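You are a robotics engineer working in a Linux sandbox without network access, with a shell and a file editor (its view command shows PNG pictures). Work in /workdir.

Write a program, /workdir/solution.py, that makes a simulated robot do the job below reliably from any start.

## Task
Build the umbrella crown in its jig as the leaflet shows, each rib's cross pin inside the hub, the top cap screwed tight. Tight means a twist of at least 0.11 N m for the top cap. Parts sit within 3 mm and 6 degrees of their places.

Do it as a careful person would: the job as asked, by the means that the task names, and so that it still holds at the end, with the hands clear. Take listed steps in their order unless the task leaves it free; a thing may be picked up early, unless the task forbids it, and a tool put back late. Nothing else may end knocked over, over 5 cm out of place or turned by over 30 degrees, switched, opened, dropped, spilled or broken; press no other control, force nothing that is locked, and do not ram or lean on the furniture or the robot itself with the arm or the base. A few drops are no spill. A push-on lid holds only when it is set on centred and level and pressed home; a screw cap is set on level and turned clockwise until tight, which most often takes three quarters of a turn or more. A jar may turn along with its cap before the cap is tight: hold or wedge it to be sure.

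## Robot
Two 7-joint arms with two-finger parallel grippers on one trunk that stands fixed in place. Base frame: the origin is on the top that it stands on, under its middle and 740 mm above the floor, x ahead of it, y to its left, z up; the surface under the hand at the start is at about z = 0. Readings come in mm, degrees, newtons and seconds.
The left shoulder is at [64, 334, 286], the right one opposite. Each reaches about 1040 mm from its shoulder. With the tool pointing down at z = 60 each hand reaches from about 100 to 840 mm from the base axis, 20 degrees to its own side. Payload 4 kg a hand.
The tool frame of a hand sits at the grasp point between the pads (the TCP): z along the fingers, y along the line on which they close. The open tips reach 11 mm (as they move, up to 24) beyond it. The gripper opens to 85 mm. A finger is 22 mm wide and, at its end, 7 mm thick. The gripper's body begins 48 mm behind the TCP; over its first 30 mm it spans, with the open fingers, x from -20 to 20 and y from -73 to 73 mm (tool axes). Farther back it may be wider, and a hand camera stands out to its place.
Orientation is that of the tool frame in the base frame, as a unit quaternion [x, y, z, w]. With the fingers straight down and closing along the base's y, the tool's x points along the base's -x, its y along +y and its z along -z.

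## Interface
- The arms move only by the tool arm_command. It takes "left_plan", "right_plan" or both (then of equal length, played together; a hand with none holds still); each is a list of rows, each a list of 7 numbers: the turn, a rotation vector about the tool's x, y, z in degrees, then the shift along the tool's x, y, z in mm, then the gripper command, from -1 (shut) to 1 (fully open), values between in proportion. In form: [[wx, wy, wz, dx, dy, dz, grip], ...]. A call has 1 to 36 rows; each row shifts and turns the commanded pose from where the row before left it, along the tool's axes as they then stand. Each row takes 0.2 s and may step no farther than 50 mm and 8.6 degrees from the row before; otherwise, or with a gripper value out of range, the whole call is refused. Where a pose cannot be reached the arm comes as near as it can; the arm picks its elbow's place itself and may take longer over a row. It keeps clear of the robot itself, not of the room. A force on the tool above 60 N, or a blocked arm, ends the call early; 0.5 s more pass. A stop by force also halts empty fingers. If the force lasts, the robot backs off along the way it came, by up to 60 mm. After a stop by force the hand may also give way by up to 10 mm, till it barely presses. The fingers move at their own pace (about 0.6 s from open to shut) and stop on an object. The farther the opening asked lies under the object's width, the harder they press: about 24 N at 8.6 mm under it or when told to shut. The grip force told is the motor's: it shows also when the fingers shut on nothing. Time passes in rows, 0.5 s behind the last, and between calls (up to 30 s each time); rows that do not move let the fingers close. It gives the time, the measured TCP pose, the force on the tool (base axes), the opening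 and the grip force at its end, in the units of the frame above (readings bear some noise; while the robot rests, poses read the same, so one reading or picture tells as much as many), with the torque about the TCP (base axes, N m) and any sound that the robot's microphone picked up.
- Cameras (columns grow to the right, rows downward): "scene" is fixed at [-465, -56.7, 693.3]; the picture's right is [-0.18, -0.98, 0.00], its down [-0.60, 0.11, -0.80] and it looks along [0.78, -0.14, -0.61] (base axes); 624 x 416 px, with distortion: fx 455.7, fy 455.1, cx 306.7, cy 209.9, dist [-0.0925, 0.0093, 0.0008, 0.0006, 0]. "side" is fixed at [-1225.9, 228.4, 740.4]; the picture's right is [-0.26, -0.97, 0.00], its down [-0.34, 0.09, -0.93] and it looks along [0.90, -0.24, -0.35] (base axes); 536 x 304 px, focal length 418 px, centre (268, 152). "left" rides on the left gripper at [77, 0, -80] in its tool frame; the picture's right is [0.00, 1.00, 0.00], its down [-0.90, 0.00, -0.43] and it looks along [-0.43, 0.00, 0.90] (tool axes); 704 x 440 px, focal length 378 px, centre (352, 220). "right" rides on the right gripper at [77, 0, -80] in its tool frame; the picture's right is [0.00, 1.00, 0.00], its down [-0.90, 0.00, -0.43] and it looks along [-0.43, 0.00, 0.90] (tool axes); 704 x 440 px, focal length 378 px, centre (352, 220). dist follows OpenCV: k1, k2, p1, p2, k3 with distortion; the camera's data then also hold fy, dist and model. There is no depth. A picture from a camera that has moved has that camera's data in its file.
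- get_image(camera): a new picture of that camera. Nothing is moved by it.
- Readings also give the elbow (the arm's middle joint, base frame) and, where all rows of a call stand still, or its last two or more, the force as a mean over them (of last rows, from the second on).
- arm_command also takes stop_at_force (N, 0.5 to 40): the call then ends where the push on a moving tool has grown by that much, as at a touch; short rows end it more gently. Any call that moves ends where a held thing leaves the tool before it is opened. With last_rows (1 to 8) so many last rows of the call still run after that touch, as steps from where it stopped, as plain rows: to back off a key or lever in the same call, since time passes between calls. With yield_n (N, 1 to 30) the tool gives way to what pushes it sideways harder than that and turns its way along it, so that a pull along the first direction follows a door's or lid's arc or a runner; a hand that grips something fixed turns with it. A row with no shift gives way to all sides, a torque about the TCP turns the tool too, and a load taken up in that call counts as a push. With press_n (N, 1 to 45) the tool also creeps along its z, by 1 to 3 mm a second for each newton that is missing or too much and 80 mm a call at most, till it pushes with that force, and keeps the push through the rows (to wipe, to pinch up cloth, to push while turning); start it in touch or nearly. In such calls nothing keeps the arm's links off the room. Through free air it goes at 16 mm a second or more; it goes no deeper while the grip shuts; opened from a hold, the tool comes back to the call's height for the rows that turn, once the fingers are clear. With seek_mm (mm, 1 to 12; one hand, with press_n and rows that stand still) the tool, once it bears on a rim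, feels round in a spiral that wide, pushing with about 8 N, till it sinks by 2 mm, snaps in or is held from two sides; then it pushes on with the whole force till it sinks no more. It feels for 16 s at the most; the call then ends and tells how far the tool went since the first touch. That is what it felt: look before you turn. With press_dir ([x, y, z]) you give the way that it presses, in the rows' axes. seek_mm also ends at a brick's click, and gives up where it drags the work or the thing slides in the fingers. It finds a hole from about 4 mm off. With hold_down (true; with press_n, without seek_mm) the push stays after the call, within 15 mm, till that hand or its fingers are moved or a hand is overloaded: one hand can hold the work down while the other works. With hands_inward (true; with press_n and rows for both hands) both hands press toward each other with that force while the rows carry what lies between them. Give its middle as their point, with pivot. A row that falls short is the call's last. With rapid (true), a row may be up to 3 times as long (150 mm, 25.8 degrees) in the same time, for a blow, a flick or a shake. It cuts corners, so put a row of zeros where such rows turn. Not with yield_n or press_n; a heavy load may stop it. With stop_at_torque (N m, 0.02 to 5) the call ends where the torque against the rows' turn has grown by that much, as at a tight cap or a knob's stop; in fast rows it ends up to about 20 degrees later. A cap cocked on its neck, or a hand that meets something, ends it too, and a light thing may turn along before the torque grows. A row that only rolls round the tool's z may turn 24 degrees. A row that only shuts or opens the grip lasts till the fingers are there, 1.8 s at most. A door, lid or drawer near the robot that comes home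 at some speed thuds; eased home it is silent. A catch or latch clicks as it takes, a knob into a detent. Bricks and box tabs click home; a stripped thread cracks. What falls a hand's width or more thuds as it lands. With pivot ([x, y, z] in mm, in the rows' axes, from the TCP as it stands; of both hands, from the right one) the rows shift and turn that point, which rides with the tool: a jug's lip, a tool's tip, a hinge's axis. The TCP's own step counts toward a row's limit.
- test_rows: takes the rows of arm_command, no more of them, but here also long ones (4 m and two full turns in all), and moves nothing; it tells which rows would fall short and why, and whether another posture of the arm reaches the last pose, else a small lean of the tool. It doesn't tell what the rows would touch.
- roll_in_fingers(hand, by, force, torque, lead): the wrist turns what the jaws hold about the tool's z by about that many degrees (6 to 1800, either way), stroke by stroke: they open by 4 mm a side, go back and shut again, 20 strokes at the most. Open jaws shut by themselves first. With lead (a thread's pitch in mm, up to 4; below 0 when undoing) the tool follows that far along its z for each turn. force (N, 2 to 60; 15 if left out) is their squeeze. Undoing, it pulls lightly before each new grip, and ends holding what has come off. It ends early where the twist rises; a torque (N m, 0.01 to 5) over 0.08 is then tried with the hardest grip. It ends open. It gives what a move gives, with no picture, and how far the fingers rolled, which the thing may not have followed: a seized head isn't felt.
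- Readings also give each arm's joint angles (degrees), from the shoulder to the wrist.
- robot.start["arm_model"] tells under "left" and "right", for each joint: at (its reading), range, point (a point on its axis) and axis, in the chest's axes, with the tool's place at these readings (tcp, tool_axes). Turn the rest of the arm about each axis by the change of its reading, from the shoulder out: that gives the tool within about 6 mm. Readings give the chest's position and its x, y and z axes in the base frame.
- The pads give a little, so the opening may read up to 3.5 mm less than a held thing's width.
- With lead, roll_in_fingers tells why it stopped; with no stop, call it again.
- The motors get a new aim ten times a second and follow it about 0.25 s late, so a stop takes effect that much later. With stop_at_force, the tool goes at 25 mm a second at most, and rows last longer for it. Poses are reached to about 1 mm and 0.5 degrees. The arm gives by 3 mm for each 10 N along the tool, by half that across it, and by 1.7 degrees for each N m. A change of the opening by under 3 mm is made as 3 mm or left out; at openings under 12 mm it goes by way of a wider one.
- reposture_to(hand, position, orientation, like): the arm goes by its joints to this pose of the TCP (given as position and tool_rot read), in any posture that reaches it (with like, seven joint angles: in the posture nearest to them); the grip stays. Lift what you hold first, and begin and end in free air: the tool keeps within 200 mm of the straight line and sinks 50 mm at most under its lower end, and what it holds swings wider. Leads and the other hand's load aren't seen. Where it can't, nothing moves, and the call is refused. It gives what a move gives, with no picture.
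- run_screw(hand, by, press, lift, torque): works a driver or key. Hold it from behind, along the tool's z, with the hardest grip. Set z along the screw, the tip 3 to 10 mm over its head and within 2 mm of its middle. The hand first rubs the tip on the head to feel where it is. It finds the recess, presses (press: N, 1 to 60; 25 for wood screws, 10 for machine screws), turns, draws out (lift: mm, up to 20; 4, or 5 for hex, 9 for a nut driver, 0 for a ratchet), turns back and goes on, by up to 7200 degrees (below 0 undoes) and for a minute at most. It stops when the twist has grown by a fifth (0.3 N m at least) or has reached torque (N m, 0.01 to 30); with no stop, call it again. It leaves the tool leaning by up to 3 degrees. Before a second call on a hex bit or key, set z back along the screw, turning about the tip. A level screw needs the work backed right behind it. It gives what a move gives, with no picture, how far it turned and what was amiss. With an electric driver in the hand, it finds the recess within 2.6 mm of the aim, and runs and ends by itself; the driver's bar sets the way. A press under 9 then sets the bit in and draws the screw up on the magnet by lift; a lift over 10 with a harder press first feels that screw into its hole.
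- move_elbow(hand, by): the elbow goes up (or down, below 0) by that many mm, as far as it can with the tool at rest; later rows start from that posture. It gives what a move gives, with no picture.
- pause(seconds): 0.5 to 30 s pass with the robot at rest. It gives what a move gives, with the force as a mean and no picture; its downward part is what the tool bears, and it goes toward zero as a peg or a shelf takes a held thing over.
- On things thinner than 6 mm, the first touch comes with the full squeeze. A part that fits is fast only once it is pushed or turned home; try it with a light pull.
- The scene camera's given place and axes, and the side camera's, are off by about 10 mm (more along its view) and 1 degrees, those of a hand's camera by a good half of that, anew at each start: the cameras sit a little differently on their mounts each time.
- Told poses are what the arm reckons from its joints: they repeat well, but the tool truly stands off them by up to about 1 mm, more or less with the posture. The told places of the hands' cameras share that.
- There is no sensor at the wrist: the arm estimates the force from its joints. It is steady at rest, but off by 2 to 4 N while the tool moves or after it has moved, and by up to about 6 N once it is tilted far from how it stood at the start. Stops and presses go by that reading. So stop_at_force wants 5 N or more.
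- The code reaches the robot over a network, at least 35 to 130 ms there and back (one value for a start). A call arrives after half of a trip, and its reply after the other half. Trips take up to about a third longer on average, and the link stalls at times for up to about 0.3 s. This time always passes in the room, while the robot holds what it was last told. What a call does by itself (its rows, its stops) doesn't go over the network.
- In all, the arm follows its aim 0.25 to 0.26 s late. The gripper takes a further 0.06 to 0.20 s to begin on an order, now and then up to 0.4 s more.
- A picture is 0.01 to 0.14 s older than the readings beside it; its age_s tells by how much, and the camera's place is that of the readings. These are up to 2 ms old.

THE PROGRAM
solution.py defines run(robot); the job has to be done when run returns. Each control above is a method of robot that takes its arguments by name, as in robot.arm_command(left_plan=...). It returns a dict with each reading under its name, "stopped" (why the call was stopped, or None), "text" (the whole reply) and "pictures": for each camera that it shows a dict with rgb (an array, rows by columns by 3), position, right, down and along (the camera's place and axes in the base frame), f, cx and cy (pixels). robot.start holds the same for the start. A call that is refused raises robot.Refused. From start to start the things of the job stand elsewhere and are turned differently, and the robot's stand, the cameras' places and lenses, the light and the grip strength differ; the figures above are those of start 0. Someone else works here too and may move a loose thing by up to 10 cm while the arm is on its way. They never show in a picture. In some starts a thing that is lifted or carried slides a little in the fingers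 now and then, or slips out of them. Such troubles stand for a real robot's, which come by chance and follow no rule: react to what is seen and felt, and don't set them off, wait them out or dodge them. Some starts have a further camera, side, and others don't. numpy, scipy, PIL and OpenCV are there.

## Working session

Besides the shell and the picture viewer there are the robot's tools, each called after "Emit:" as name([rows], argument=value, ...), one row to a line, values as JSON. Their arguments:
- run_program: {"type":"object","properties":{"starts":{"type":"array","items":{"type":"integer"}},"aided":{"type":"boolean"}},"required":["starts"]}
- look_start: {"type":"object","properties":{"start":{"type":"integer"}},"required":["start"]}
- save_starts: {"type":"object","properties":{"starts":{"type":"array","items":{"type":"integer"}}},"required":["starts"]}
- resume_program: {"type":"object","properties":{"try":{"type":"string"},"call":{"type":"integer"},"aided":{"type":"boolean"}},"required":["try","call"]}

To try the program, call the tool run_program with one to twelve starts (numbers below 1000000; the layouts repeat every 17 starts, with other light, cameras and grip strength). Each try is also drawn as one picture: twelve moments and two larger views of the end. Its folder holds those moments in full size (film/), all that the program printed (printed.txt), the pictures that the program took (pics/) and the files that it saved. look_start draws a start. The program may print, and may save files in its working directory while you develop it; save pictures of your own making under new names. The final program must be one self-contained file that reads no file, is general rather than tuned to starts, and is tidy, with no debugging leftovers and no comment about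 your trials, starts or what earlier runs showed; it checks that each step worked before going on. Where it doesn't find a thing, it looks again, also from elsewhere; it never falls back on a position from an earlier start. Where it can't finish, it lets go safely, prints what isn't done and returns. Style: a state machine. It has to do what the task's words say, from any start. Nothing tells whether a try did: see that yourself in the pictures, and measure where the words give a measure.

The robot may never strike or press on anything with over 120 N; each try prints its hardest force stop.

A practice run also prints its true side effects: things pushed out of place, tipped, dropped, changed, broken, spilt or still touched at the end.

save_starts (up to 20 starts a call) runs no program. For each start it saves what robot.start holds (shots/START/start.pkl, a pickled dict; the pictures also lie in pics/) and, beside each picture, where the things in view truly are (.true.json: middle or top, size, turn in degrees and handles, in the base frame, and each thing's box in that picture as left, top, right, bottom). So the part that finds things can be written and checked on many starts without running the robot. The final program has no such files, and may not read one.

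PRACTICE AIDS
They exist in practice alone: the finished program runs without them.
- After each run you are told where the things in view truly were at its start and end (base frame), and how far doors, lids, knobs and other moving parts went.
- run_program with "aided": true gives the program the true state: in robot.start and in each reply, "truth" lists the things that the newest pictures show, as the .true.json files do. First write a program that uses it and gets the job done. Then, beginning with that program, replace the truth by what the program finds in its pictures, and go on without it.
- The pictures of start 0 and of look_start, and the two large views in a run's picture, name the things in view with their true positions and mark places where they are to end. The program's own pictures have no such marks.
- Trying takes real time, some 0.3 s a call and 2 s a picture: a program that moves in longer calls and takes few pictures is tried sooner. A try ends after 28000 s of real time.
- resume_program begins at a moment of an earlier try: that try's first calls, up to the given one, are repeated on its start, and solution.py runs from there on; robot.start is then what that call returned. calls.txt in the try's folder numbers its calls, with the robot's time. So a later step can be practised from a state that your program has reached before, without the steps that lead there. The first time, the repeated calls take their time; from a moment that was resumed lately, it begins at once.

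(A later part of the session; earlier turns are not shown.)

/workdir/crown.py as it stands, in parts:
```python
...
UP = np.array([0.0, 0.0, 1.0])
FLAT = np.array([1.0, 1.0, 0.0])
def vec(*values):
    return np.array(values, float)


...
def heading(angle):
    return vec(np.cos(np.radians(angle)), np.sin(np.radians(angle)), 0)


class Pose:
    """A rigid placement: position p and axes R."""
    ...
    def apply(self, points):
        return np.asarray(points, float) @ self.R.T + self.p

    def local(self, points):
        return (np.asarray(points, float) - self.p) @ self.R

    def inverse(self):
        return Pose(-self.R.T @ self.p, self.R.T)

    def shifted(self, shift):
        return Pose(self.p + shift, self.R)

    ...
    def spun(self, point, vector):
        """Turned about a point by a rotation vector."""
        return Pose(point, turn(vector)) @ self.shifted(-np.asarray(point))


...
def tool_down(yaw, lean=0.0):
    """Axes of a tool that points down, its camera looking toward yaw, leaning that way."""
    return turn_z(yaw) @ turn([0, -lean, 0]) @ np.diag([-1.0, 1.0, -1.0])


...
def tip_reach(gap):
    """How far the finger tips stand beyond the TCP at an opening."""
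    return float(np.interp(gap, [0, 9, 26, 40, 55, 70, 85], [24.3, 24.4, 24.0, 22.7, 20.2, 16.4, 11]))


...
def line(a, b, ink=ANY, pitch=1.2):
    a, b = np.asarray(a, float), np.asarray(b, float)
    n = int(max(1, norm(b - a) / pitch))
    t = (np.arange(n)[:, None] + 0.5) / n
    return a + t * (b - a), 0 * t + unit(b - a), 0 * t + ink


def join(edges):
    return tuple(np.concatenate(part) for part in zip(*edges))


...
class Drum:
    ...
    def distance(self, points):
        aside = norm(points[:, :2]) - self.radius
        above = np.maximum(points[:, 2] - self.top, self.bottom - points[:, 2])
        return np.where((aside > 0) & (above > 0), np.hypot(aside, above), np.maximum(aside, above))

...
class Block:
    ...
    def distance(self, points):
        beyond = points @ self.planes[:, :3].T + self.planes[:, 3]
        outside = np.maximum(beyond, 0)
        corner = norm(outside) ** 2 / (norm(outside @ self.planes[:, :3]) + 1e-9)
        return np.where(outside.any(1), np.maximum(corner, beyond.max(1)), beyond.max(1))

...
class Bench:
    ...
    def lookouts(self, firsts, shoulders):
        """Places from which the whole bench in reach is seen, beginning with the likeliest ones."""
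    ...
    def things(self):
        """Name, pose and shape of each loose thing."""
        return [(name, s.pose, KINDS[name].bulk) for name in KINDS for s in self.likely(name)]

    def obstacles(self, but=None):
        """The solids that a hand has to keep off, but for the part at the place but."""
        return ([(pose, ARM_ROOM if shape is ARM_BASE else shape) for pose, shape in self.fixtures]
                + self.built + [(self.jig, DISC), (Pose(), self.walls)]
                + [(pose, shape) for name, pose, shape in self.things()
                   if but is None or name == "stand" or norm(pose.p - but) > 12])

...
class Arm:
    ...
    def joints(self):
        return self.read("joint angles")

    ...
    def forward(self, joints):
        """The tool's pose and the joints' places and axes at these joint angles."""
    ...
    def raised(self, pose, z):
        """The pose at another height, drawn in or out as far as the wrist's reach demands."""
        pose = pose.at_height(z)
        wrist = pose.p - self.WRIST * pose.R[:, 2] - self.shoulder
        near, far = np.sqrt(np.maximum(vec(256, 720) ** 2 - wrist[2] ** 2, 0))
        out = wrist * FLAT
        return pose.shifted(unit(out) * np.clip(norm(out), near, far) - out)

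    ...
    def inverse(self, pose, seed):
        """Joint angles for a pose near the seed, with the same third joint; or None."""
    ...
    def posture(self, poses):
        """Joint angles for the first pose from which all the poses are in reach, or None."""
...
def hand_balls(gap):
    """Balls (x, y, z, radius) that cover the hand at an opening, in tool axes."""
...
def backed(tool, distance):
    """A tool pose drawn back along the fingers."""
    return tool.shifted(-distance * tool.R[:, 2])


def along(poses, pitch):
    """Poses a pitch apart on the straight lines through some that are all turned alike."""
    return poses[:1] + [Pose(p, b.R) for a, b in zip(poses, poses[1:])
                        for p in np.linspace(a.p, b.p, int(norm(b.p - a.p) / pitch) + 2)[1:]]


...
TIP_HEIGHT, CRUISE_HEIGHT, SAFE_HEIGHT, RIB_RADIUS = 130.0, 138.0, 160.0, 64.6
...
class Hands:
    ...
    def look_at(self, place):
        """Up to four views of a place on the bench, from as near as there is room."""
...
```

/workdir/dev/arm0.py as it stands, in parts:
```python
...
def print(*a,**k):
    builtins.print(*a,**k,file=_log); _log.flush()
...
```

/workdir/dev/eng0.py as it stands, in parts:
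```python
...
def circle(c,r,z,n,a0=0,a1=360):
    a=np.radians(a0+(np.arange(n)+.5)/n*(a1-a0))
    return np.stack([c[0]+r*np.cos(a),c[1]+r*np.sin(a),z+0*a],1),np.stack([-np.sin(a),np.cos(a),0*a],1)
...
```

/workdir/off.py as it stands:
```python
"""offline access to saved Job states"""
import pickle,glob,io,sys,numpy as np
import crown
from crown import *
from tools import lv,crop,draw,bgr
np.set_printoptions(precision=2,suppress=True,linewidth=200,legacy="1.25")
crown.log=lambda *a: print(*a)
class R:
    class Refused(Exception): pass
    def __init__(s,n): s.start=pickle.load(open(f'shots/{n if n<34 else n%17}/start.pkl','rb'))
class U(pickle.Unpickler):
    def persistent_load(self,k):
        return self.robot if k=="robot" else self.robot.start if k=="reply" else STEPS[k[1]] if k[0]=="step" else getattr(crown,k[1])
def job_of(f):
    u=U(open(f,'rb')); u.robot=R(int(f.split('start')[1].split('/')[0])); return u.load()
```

```bash
cd /workdir && cat > t5.py <<'E'
from off import *
names={id(v):k for k,v in vars(crown).items() if isinstance(v,(Shape,Drum))}
def worst(bench,tools,balls):
    obs=bench.obstacles()
    c=np.concatenate([t.apply(balls[:,:3]) for t in tools]); r=np.tile(balls[:,3],len(tools))
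    ds=[(s.distance(p.local(c))-r) for p,s in obs]
    k=int(np.argmin([d.min() for d in ds])); i=ds[k].argmin()
    return round(ds[k].min(),1),names.get(id(obs[k][1]),'walls'),obs[k][0].p[:2].round(),balls[i%len(balls)].round(),c[i].round(),f"{i//len(balls)}/{len(tools)}"
def explain(bench,arm,goal,joints):
    balls=np.vstack([hand_balls(round(arm.gap)),arm.load])
    print('from',arm.joints.round(),arm.aim.p,'to',joints.round(),goal.p)
    climb=lambda pose,z:[pose] + [arm.raised(pose, level) for level in sorted({SAFE_HEIGHT, z}) if level > pose.p[2] + 1]
    for z in (160,235,310,385,460):
        up,down=climb(arm.aim,z),climb(goal,z)
        a,b=arm.inverse(up[-1],arm.joints),arm.inverse(down[-1],joints)
        if a is None or b is None: print(z,'ik',a,b); continue
        swing=np.linspace(a,b,40)
        aloft=[p for p in along(up,20)+along(down,20) if p.p[2]>158]
        print(z,b.round(),worst(bench,[arm.forward(q)[0] for q in swing],balls),'aloft',worst(bench,aloft,balls)[:2],round(min(map(arm.elbow_room,swing))))
def setq(arm,q):
    pose=arm.forward(np.array(q,float))[0]; arm.aim=pose
    arm.reply=dict(arm.reply); arm.reply[arm.hand+'_joint angles']=q; arm.reply[arm.hand+'_position']=pose.p
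    arm.reply[arm.hand+'_tool_rot']=Rotation.from_matrix(pose.R).as_quat()
if __name__=='__main__':
    j=job_of('runs/027_start354/s0275_set_down.pkl'); setq(j.arm,[67,57,-15,72,-37,18,-114]); explain(j.bench,j.arm,j.plan.way[0],j.plan.joints)
    setq(j.arm,[61,35,0,59,0,86,0]); explain(j.bench,j.arm,j.plan.way[0],j.plan.joints)
    j=job_of('runs/026_start1/s0082_set_down.pkl'); setq(j.arm,[62,25,-1,75,1,80,0]); explain(j.bench,j.arm,j.plan.way[0],j.plan.joints)
    j=job_of('runs/027_start353/s0117_search.pkl'); setq(j.arm,[36,7,-4,100,0,73,0]); j.arm.reply['left_finger_gap']=85
    def tr(goal,joints=None,detour=True): explain(j.bench,j.arm,goal,joints)
    j.travel=tr; j.arm.look=lambda:None; j.look_at(j.lookouts[0])
E
python3 t5.py | cut -c1-220
```

```text
from [  67.   57.  -15.   72.  -37.   18. -114.] [160.37 449.71 105.25] to [  94.   38.    0.  112.  -85.  -32. -135.] [182.07 237.06 119.9 ]
160 [  94.   33.    0.  111.  -95.  -32. -123.] (-63.9, 'ARM_ROOM', array([ 60., 330.]), array([   0.,    0., -112.,   46.]), array([114., 322., 250.]), '21/40') aloft (-2.3, 'ARM_ROOM') 134
235 [  94.   25.    0.  106. -114.  -35. -101.] (-76.9, 'ARM_ROOM', array([ 60., 330.]), array([ 84.,  22., -93.,  18.]), array([ 72., 325., 279.]), '20/40') aloft (-2.3, 'ARM_ROOM') 109
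310 [  94.   19.    0.   99. -128.  -42.  -83.] (-55.3, 'ARM_ROOM', array([ 60., 330.]), array([   0.,    0., -165.,   48.]), array([104., 324., 488.]), '18/40') aloft (-2.3, 'ARM_ROOM') 89
385 [  94.   16.    0.   90. -137.  -51.  -70.] (-62.4, 'ARM_ROOM', array([ 60., 330.]), array([   0.,    0., -165.,   48.]), array([ 98., 333., 597.]), '18/40') aloft (-2.3, 'ARM_ROOM') 75
460 [  94.   14.    0.   78. -143.  -61.  -59.] (-64.9, 'ARM_ROOM', array([ 60., 330.]), array([   0.,    0., -165.,   48.]), array([ 87., 352., 683.]), '12/40') aloft (-2.3, 'ARM_ROOM') 70
from [61. 35.  0. 59.  0. 86.  0.] [327.94 156.01 299.06] to [  94.   38.    0.  112.  -85.  -32. -135.] [182.07 237.06 119.9 ]
160 [  94.   33.    0.  111.  -95.  -32. -123.] (-80.9, 'ARM_ROOM', array([ 60., 330.]), array([  0.,  55., -58.,  19.]), array([ 67., 322., 263.]), '25/40') aloft (8.3, 'ARM_ROOM') 134
235 [  94.   25.    0.  106. -114.  -35. -101.] (-57.1, 'ARM_ROOM', array([ 60., 330.]), array([  0.,  55., -58.,  19.]), array([ 89., 319., 322.]), '33/40') aloft (8.3, 'ARM_ROOM') 109
310 [  94.   19.    0.   99. -128.  -42.  -83.] (-38.9, 'ARM_ROOM', array([ 60., 330.]), array([-42.,  12., -83.,  19.]), array([ 89., 343., 479.]), '18/40') aloft (8.3, 'ARM_ROOM') 89
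385 [  94.   16.    0.   90. -137.  -51.  -70.] (-40.1, 'ARM_ROOM', array([ 60., 330.]), array([-42.,  12., -83.,  19.]), array([ 87., 346., 577.]), '16/40') aloft (8.3, 'ARM_ROOM') 75
460 [  94.   14.    0.   78. -143.  -61.  -59.] (-45.4, 'ARM_ROOM', array([ 60., 330.]), array([-42.,  12., -83.,  19.]), array([ 79., 335., 674.]), '15/40') aloft (8.3, 'ARM_ROOM') 70
from [62. 25. -1. 75.  1. 80.  0.] [285.34 101.79 303.39] to [  94.   27.    0.  122.  -88.  -19. -120.] [125.8  178.11 138.4 ]
160 [  94.   24.    0.  121. -100.  -19. -108.] (-65.6, 'ARM_ROOM', array([ 60., 330.]), array([ -7., -46.,   6.,   4.]), array([ 71., 331., 293.]), '19/40') aloft (40.7, 'JIG') 42
235 [  94.   16.    0.  115. -132.  -26.  -73.] (-52.3, 'ARM_ROOM', array([ 60., 330.]), array([ 0., 52.,  0.,  8.]), array([ 59., 302., 315.]), '31/40') aloft (40.7, 'JIG') 43
310 [  94.   10.    0.  107. -147.  -37.  -56.] (-47.4, 'ARM_ROOM', array([ 60., 330.]), array([  0.,  58., -31.,  14.]), array([ 76., 321., 449.]), '23/40') aloft (40.7, 'JIG') 43
385 [  94.    6.    0.   97. -154.  -49.  -46.] (-53.5, 'ARM_ROOM', array([ 60., 330.]), array([  0., -58., -31.,  14.]), array([ 72., 334., 579.]), '12/40') aloft (40.7, 'JIG') 43
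460 [  94.    5.    0.   84. -158.  -62.  -39.] (-54.7, 'ARM_ROOM', array([ 60., 330.]), array([  0., -52., -13.,   8.]), array([ 65., 331., 629.]), '10/40') aloft (40.7, 'JIG') 41
from [ 36.   7.  -4. 100.   0.  73.   0.] [328.38 103.34 302.14] to [  23.    0.    0.  126.    0.   54. -150.] [295.72 229.45 210.  ]
160 [  23.    0.    0.  126.    0.   54. -150.] (83.9, 'ARM_ROOM', array([ 60., 330.]), array([ 84., -22., -93.,  18.]), array([228., 284., 303.]), '39/40') aloft (83.9, 'ARM_ROOM') 20
235 [  23.   -2.    0.  123.    0.   59. -150.] (83.9, 'ARM_ROOM', array([ 60., 330.]), array([ 84., -22., -93.,  18.]), array([228., 284., 328.]), '39/40') aloft (83.9, 'ARM_ROOM') 5
310 [  23.   -6.    0.  112.    0.   74. -150.] (92.6, 'ARM_ROOM', array([ 60., 330.]), array([ 84., -22., -93.,  18.]), array([228., 284., 403.]), '39/40') aloft (83.9, 'ARM_ROOM') -26
385 [  23.   -8.    0.   99.    0.   89. -150.] (103.9, 'ARM_ROOM', array([ 60., 330.]), array([ 84., -22., -93.,  18.]), array([228., 284., 478.]), '39/40') aloft (83.9, 'ARM_ROOM') -37
460 [  23.   -7.    0.   85.    0.  102. -150.] (103.9, 'ARM_ROOM', array([ 60., 330.]), array([ 84., -22., -93.,  18.]), array([228., 284., 553.]), '39/40') aloft (83.9, 'ARM_ROOM') -31
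from [ 36.   7.  -4. 100.   0.  73.   0.] [328.38 103.34 302.14] to [ 73.  -9.  42. 132.   7.  54. -72.] [253.73 235.52 210.  ]
160 [ 73.  -9.  42. 132.   7.  54. -72.] (77.5, 'ARM_ROOM', array([ 60., 330.]), array([  0., -55., -58.,  19.]), array([221., 279., 268.]), '39/40') aloft (77.5, 'ARM_ROOM') 3
235 [ 76. -12.  42. 129.  10.  61. -76.] (77.5, 'ARM_ROOM', array([ 60., 330.]), array([  0., -55., -58.,  19.]), array([221., 279., 293.]), '39/40') aloft (77.5, 'ARM_ROOM') -3
310 [ 87. -21.  42. 118.  14.  79. -87.] (77.8, 'ARM_ROOM', array([ 60., 330.]), array([  0., -55., -58.,  19.]), array([221., 279., 368.]), '39/40') aloft (77.5, 'ARM_ROOM') -9
385 [ 99. -26.  42. 105.  17.  95. -95.] (94.2, 'ARM_ROOM', array([ 60., 330.]), array([  0., -52.,   0.,   8.]), array([223., 277., 385.]), '39/40') aloft (77.5, 'ARM_ROOM') -10
460 [ 125.  -34.   42.   90.   24.  115. -115.] (82.7, 'ARM_ROOM', array([ 60., 330.]), array([   0.,    0., -230.,   50.]), array([207., 222., 726.]), '29/40') aloft (77.5, 'ARM_ROOM') -4
from [ 36.   7.  -4. 100.   0.  73.   0.] [328.38 103.34 302.14] to [ 87. -36.  42. 121.  23.  88.   1.] [243.43 324.76 310.  ]
160 [ 87. -36.  42. 121.  23.  88.   1.] (53.9, 'ARM_ROOM', array([ 60., 330.]), array([  0.,  55., -58.,  19.]), array([200., 292., 368.]), '39/40') aloft (53.9, 'ARM_ROOM') -36
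235 [ 87. -36.  42. 121.  23.  88.   1.] (53.9, 'ARM_ROOM', array([ 60., 330.]), array([  0.,  55., -58.,  19.]), array([200., 292., 368.]), '39/40') aloft (53.9, 'ARM_ROOM') -36
310 [ 87. -36.  42. 121.  23.  88.   1.] (53.9, 'ARM_ROOM', array([ 60., 330.]), array([  0.,  55., -58.,  19.]), array([200., 292., 368.]), '39/40') aloft (53.9, 'ARM_ROOM') -37
385 ik [35.95  5.14 -4.   86.79 -0.13 88.07  0.04] None
460 ik [ 36.12   6.06  -4.    71.98  -0.07 101.96  -0.14] None
from [ 36.   7.  -4. 100.   0.  73.   0.] [328.38 103.34 302.14] to [ 13.  -1.   0. 127.   0.  54. 130.] [301.78 271.44 210.  ]
160 [ 13.  -1.   0. 127.   0.  54. 130.] (89.6, 'JIG', array([329., 105.]), array([  7., -46.,   6.,   4.]), array([324., 230., 203.]), '39/40') aloft (89.6, 'JIG') 12
235 [ 13.  -3.   0. 124.   0.  59. 130.] (95.1, 'ARM_ROOM', array([ 60., 330.]), array([ 84.,  22., -93.,  18.]), array([221., 239., 328.]), '39/40') aloft (89.6, 'JIG') -4
310 [ 13.  -7.   0. 113.   0.  75. 130.] (103.0, 'ARM_ROOM', array([ 60., 330.]), array([ 84.,  22., -93.,  18.]), array([221., 239., 403.]), '39/40') aloft (89.6, 'JIG') -37
385 [ 13.  -9.   0. 100.   0.  89. 130.] (115.1, 'ARM_ROOM', array([ 60., 330.]), array([ 84.,  22., -93.,  18.]), array([221., 239., 478.]), '39/40') aloft (89.6, 'JIG') -48
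460 [ 13.  -8.   0.  86.   0. 102. 130.] (115.1, 'ARM_ROOM', array([ 60., 330.]), array([ 84.,  22., -93.,  18.]), array([221., 239., 553.]), '39/40') aloft (89.6, 'JIG') -41
```

```bash
cd /workdir && python3 - <<'E'
from off import *
import cv2
ims=[]
for d in sorted(glob.glob('runs/026*')+glob.glob('runs/027*'),key=lambda d:int(d.split('start')[1])%17):
    j=job_of(sorted(glob.glob(d+'/s*_choose.pkl'))[0]); b=j.bench; w=b.walls
    xs=np.arange(900,-500,-5.);ys=np.arange(1100,-700,-5.)
    P=np.stack(np.meshgrid(xs,ys,[0],indexing='ij'),-1).reshape(-1,3)
    im=np.where((w.distance(P)>0).reshape(len(xs),len(ys),1),200,90).astype(np.uint8).repeat(3,2)
    px=lambda p:(int((1100-p[1])/5),int((900-p[0])/5))
    for p in w.bare: cv2.circle(im,px(p),1,(120,170,220),-1)
    cv2.circle(im,px(b.jig.p),22,(200,100,0),1)
    for a in j.arms: cv2.circle(im,px(a.shoulder),10,(0,0,0),-1)
    cv2.circle(im,px(j.room),4,(0,0,255),-1)
    if b.leaflet: cv2.line(im,px(b.leaflet.apply([0,215,0])),px(b.leaflet.apply([0,-215,0])),(0,150,0),2)
    for n,p,_ in b.things(): cv2.circle(im,px(p.p),2,(0,0,200),-1)
    cv2.putText(im,d.split('start')[1]+' '+str(w.distance(np.array([a.shoulder for a in j.arms])).round()),(3,12),0,.45,(255,255,255))
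    ims.append(im)
while len(ims)%5: ims.append(0*ims[0])
cv2.imwrite('v/a.png',np.vstack([np.hstack(ims[i:i+5]) for i in range(0,len(ims),5)]))
E
```

```text
(no output)
```

View /workdir/v/a.png

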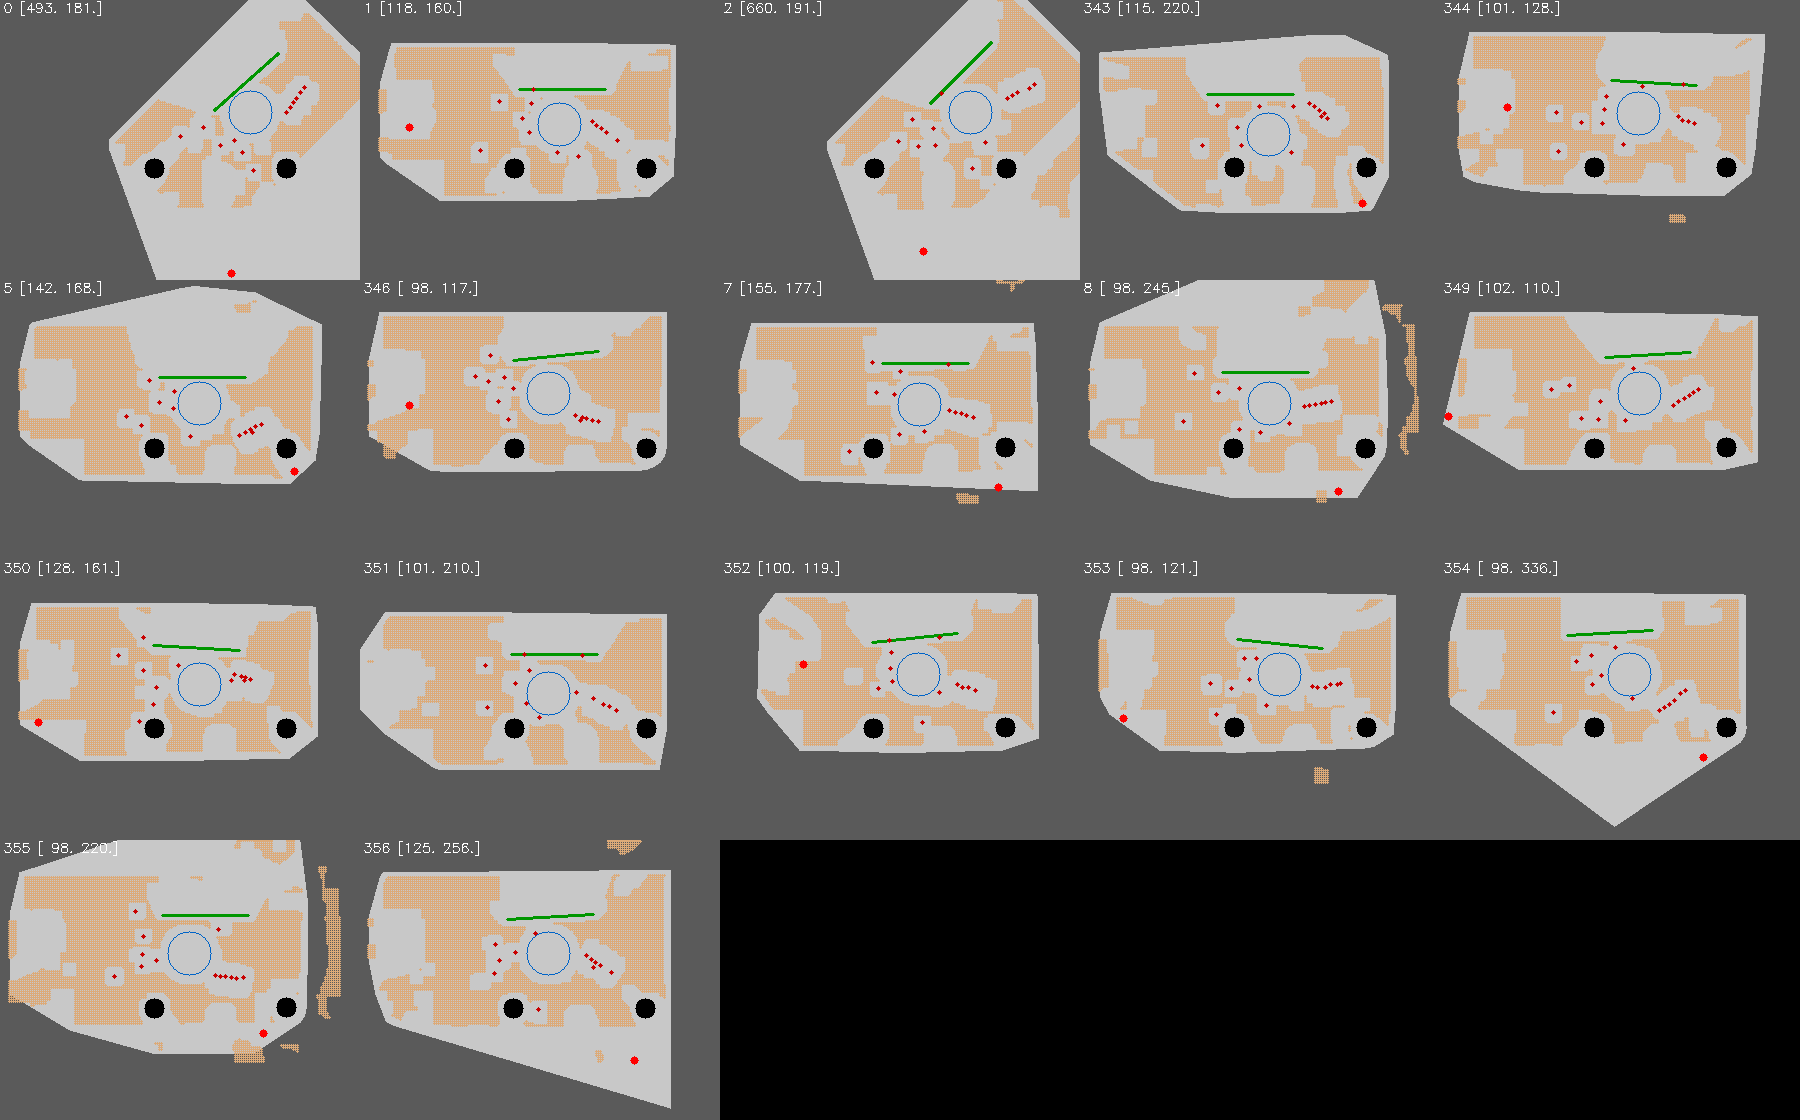

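```bash
cd /workdir && cat > t6.py <<'E'
from off import *
import time
j=job_of('runs/027_start351/s0343_descend.pkl')
step,bench=j.step,j.bench
part=j.sighting.pose
names={id(v):k for k,v in vars(crown).items() if isinstance(v,(Shape,Drum))}
obs=[o for o in bench.obstacles(part.p)]
def rooms(tools,balls):
    c=np.concatenate([t.apply(balls[:,:3]) for t in tools]); r=np.tile(balls[:,3],len(tools))
    d=np.array([(s.distance(p.local(c))-r).reshape(len(tools),-1).min(1) for p,s in obs])
    return d.min(0),d.argmin(0)
for label,bite,spare,behind_,side in (('base',2.1,8,None,0),('shallow',-0.3,8,None,0),('spare4',2.1,4,None,0),('behind0',2.1,8,0,0),('side+8',2.1,8,None,8),('side-8',2.1,8,None,-8)):
    tools=[];par=[]
    for yaw in range(0,360,5):
        for lean in range(-48,49,4):
            R=tool_down(yaw,lean); anchor=part.apply([0,0,3])
            behind=np.clip(0.3*max(bite,0)/np.tan(np.radians(max(abs(lean),1))),2,11) if behind_ is None else 2
            corner=(anchor-np.copysign(behind,lean)*heading(yaw))*FLAT; corner[2]=max(3-bite,.7)
            t=Pose(corner-R@vec(np.copysign(11,lean),0,tip_reach(21.6)),R)
            if side: t=t.spun(anchor,side*heading(yaw)).shifted(2*UP)
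            tools.append(t); par.append((yaw,lean))
    t0=time.time(); d,k=rooms(tools,hand_balls(21.6+spare)); t1=time.time()-t0
    out=[]
    for i in np.argsort(-d)[:25]:
        way=[backed(tools[i],(184-tools[i].p[2])/max(.85,-tools[i].R[2,2])),tools[i]]
        dd,kk=rooms(along(way,12),hand_balls(21.6+spare))
        arms=''.join(a.hand[0] for a in j.arms if a.posture(way) is not None)
        out.append((round(dd.min(),1),par[i],names.get(id(obs[kk[dd.argmin()]][1]),'w'),arms))
    print(label,round(t1,1),sorted(out,reverse=True)[:5])
E
python3 t6.py
```

```text
base 2.0 [(-24.9, (350, 28), 'w', 'r'), (-24.9, (170, -28), 'w', 'r'), (-27.6, (355, 28), 'w', 'r'), (-27.6, (185, -28), 'w', 'r'), (-27.6, (175, -28), 'w', 'r')]
shallow 1.5 [(-6.1, (180, -24), 'ARM_ROOM', 'r'), (-13.2, (175, -24), 'ARM_ROOM', 'r'), (-23.7, (350, 28), 'w', 'r'), (-23.7, (170, -28), 'w', 'r'), (-26.3, (355, 28), 'w', 'r')]
spare4 0.9 [(-24.9, (350, 28), 'w', 'r'), (-24.9, (170, -28), 'w', 'r'), (-27.6, (355, 28), 'w', 'r'), (-27.6, (185, -28), 'w', 'r'), (-27.6, (175, -28), 'w', 'r')]
behind0 0.9 [(-24.9, (350, 28), 'w', 'r'), (-24.9, (170, -28), 'w', 'r'), (-27.6, (355, 28), 'w', 'r'), (-27.6, (185, -28), 'w', 'r'), (-27.6, (175, -28), 'w', 'r')]
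side+8 0.9 [(-6.9, (340, 24), 'ARM_ROOM', 'r'), (-7.5, (335, 20), 'ARM_ROOM', 'r'), (-13.0, (335, 24), 'ARM_ROOM', 'r'), (-33.2, (335, 28), 'w', 'r'), (-35.9, (340, 28), 'w', 'r')]
side-8 0.9 [(-0.6, (155, -16), 'ARM_ROOM', 'r'), (-6.9, (160, -24), 'ARM_ROOM', 'r'), (-7.5, (155, -20), 'ARM_ROOM', 'r'), (-13.0, (155, -24), 'ARM_ROOM', 'r'), (-33.2, (155, -28), 'w', 'r')]
```

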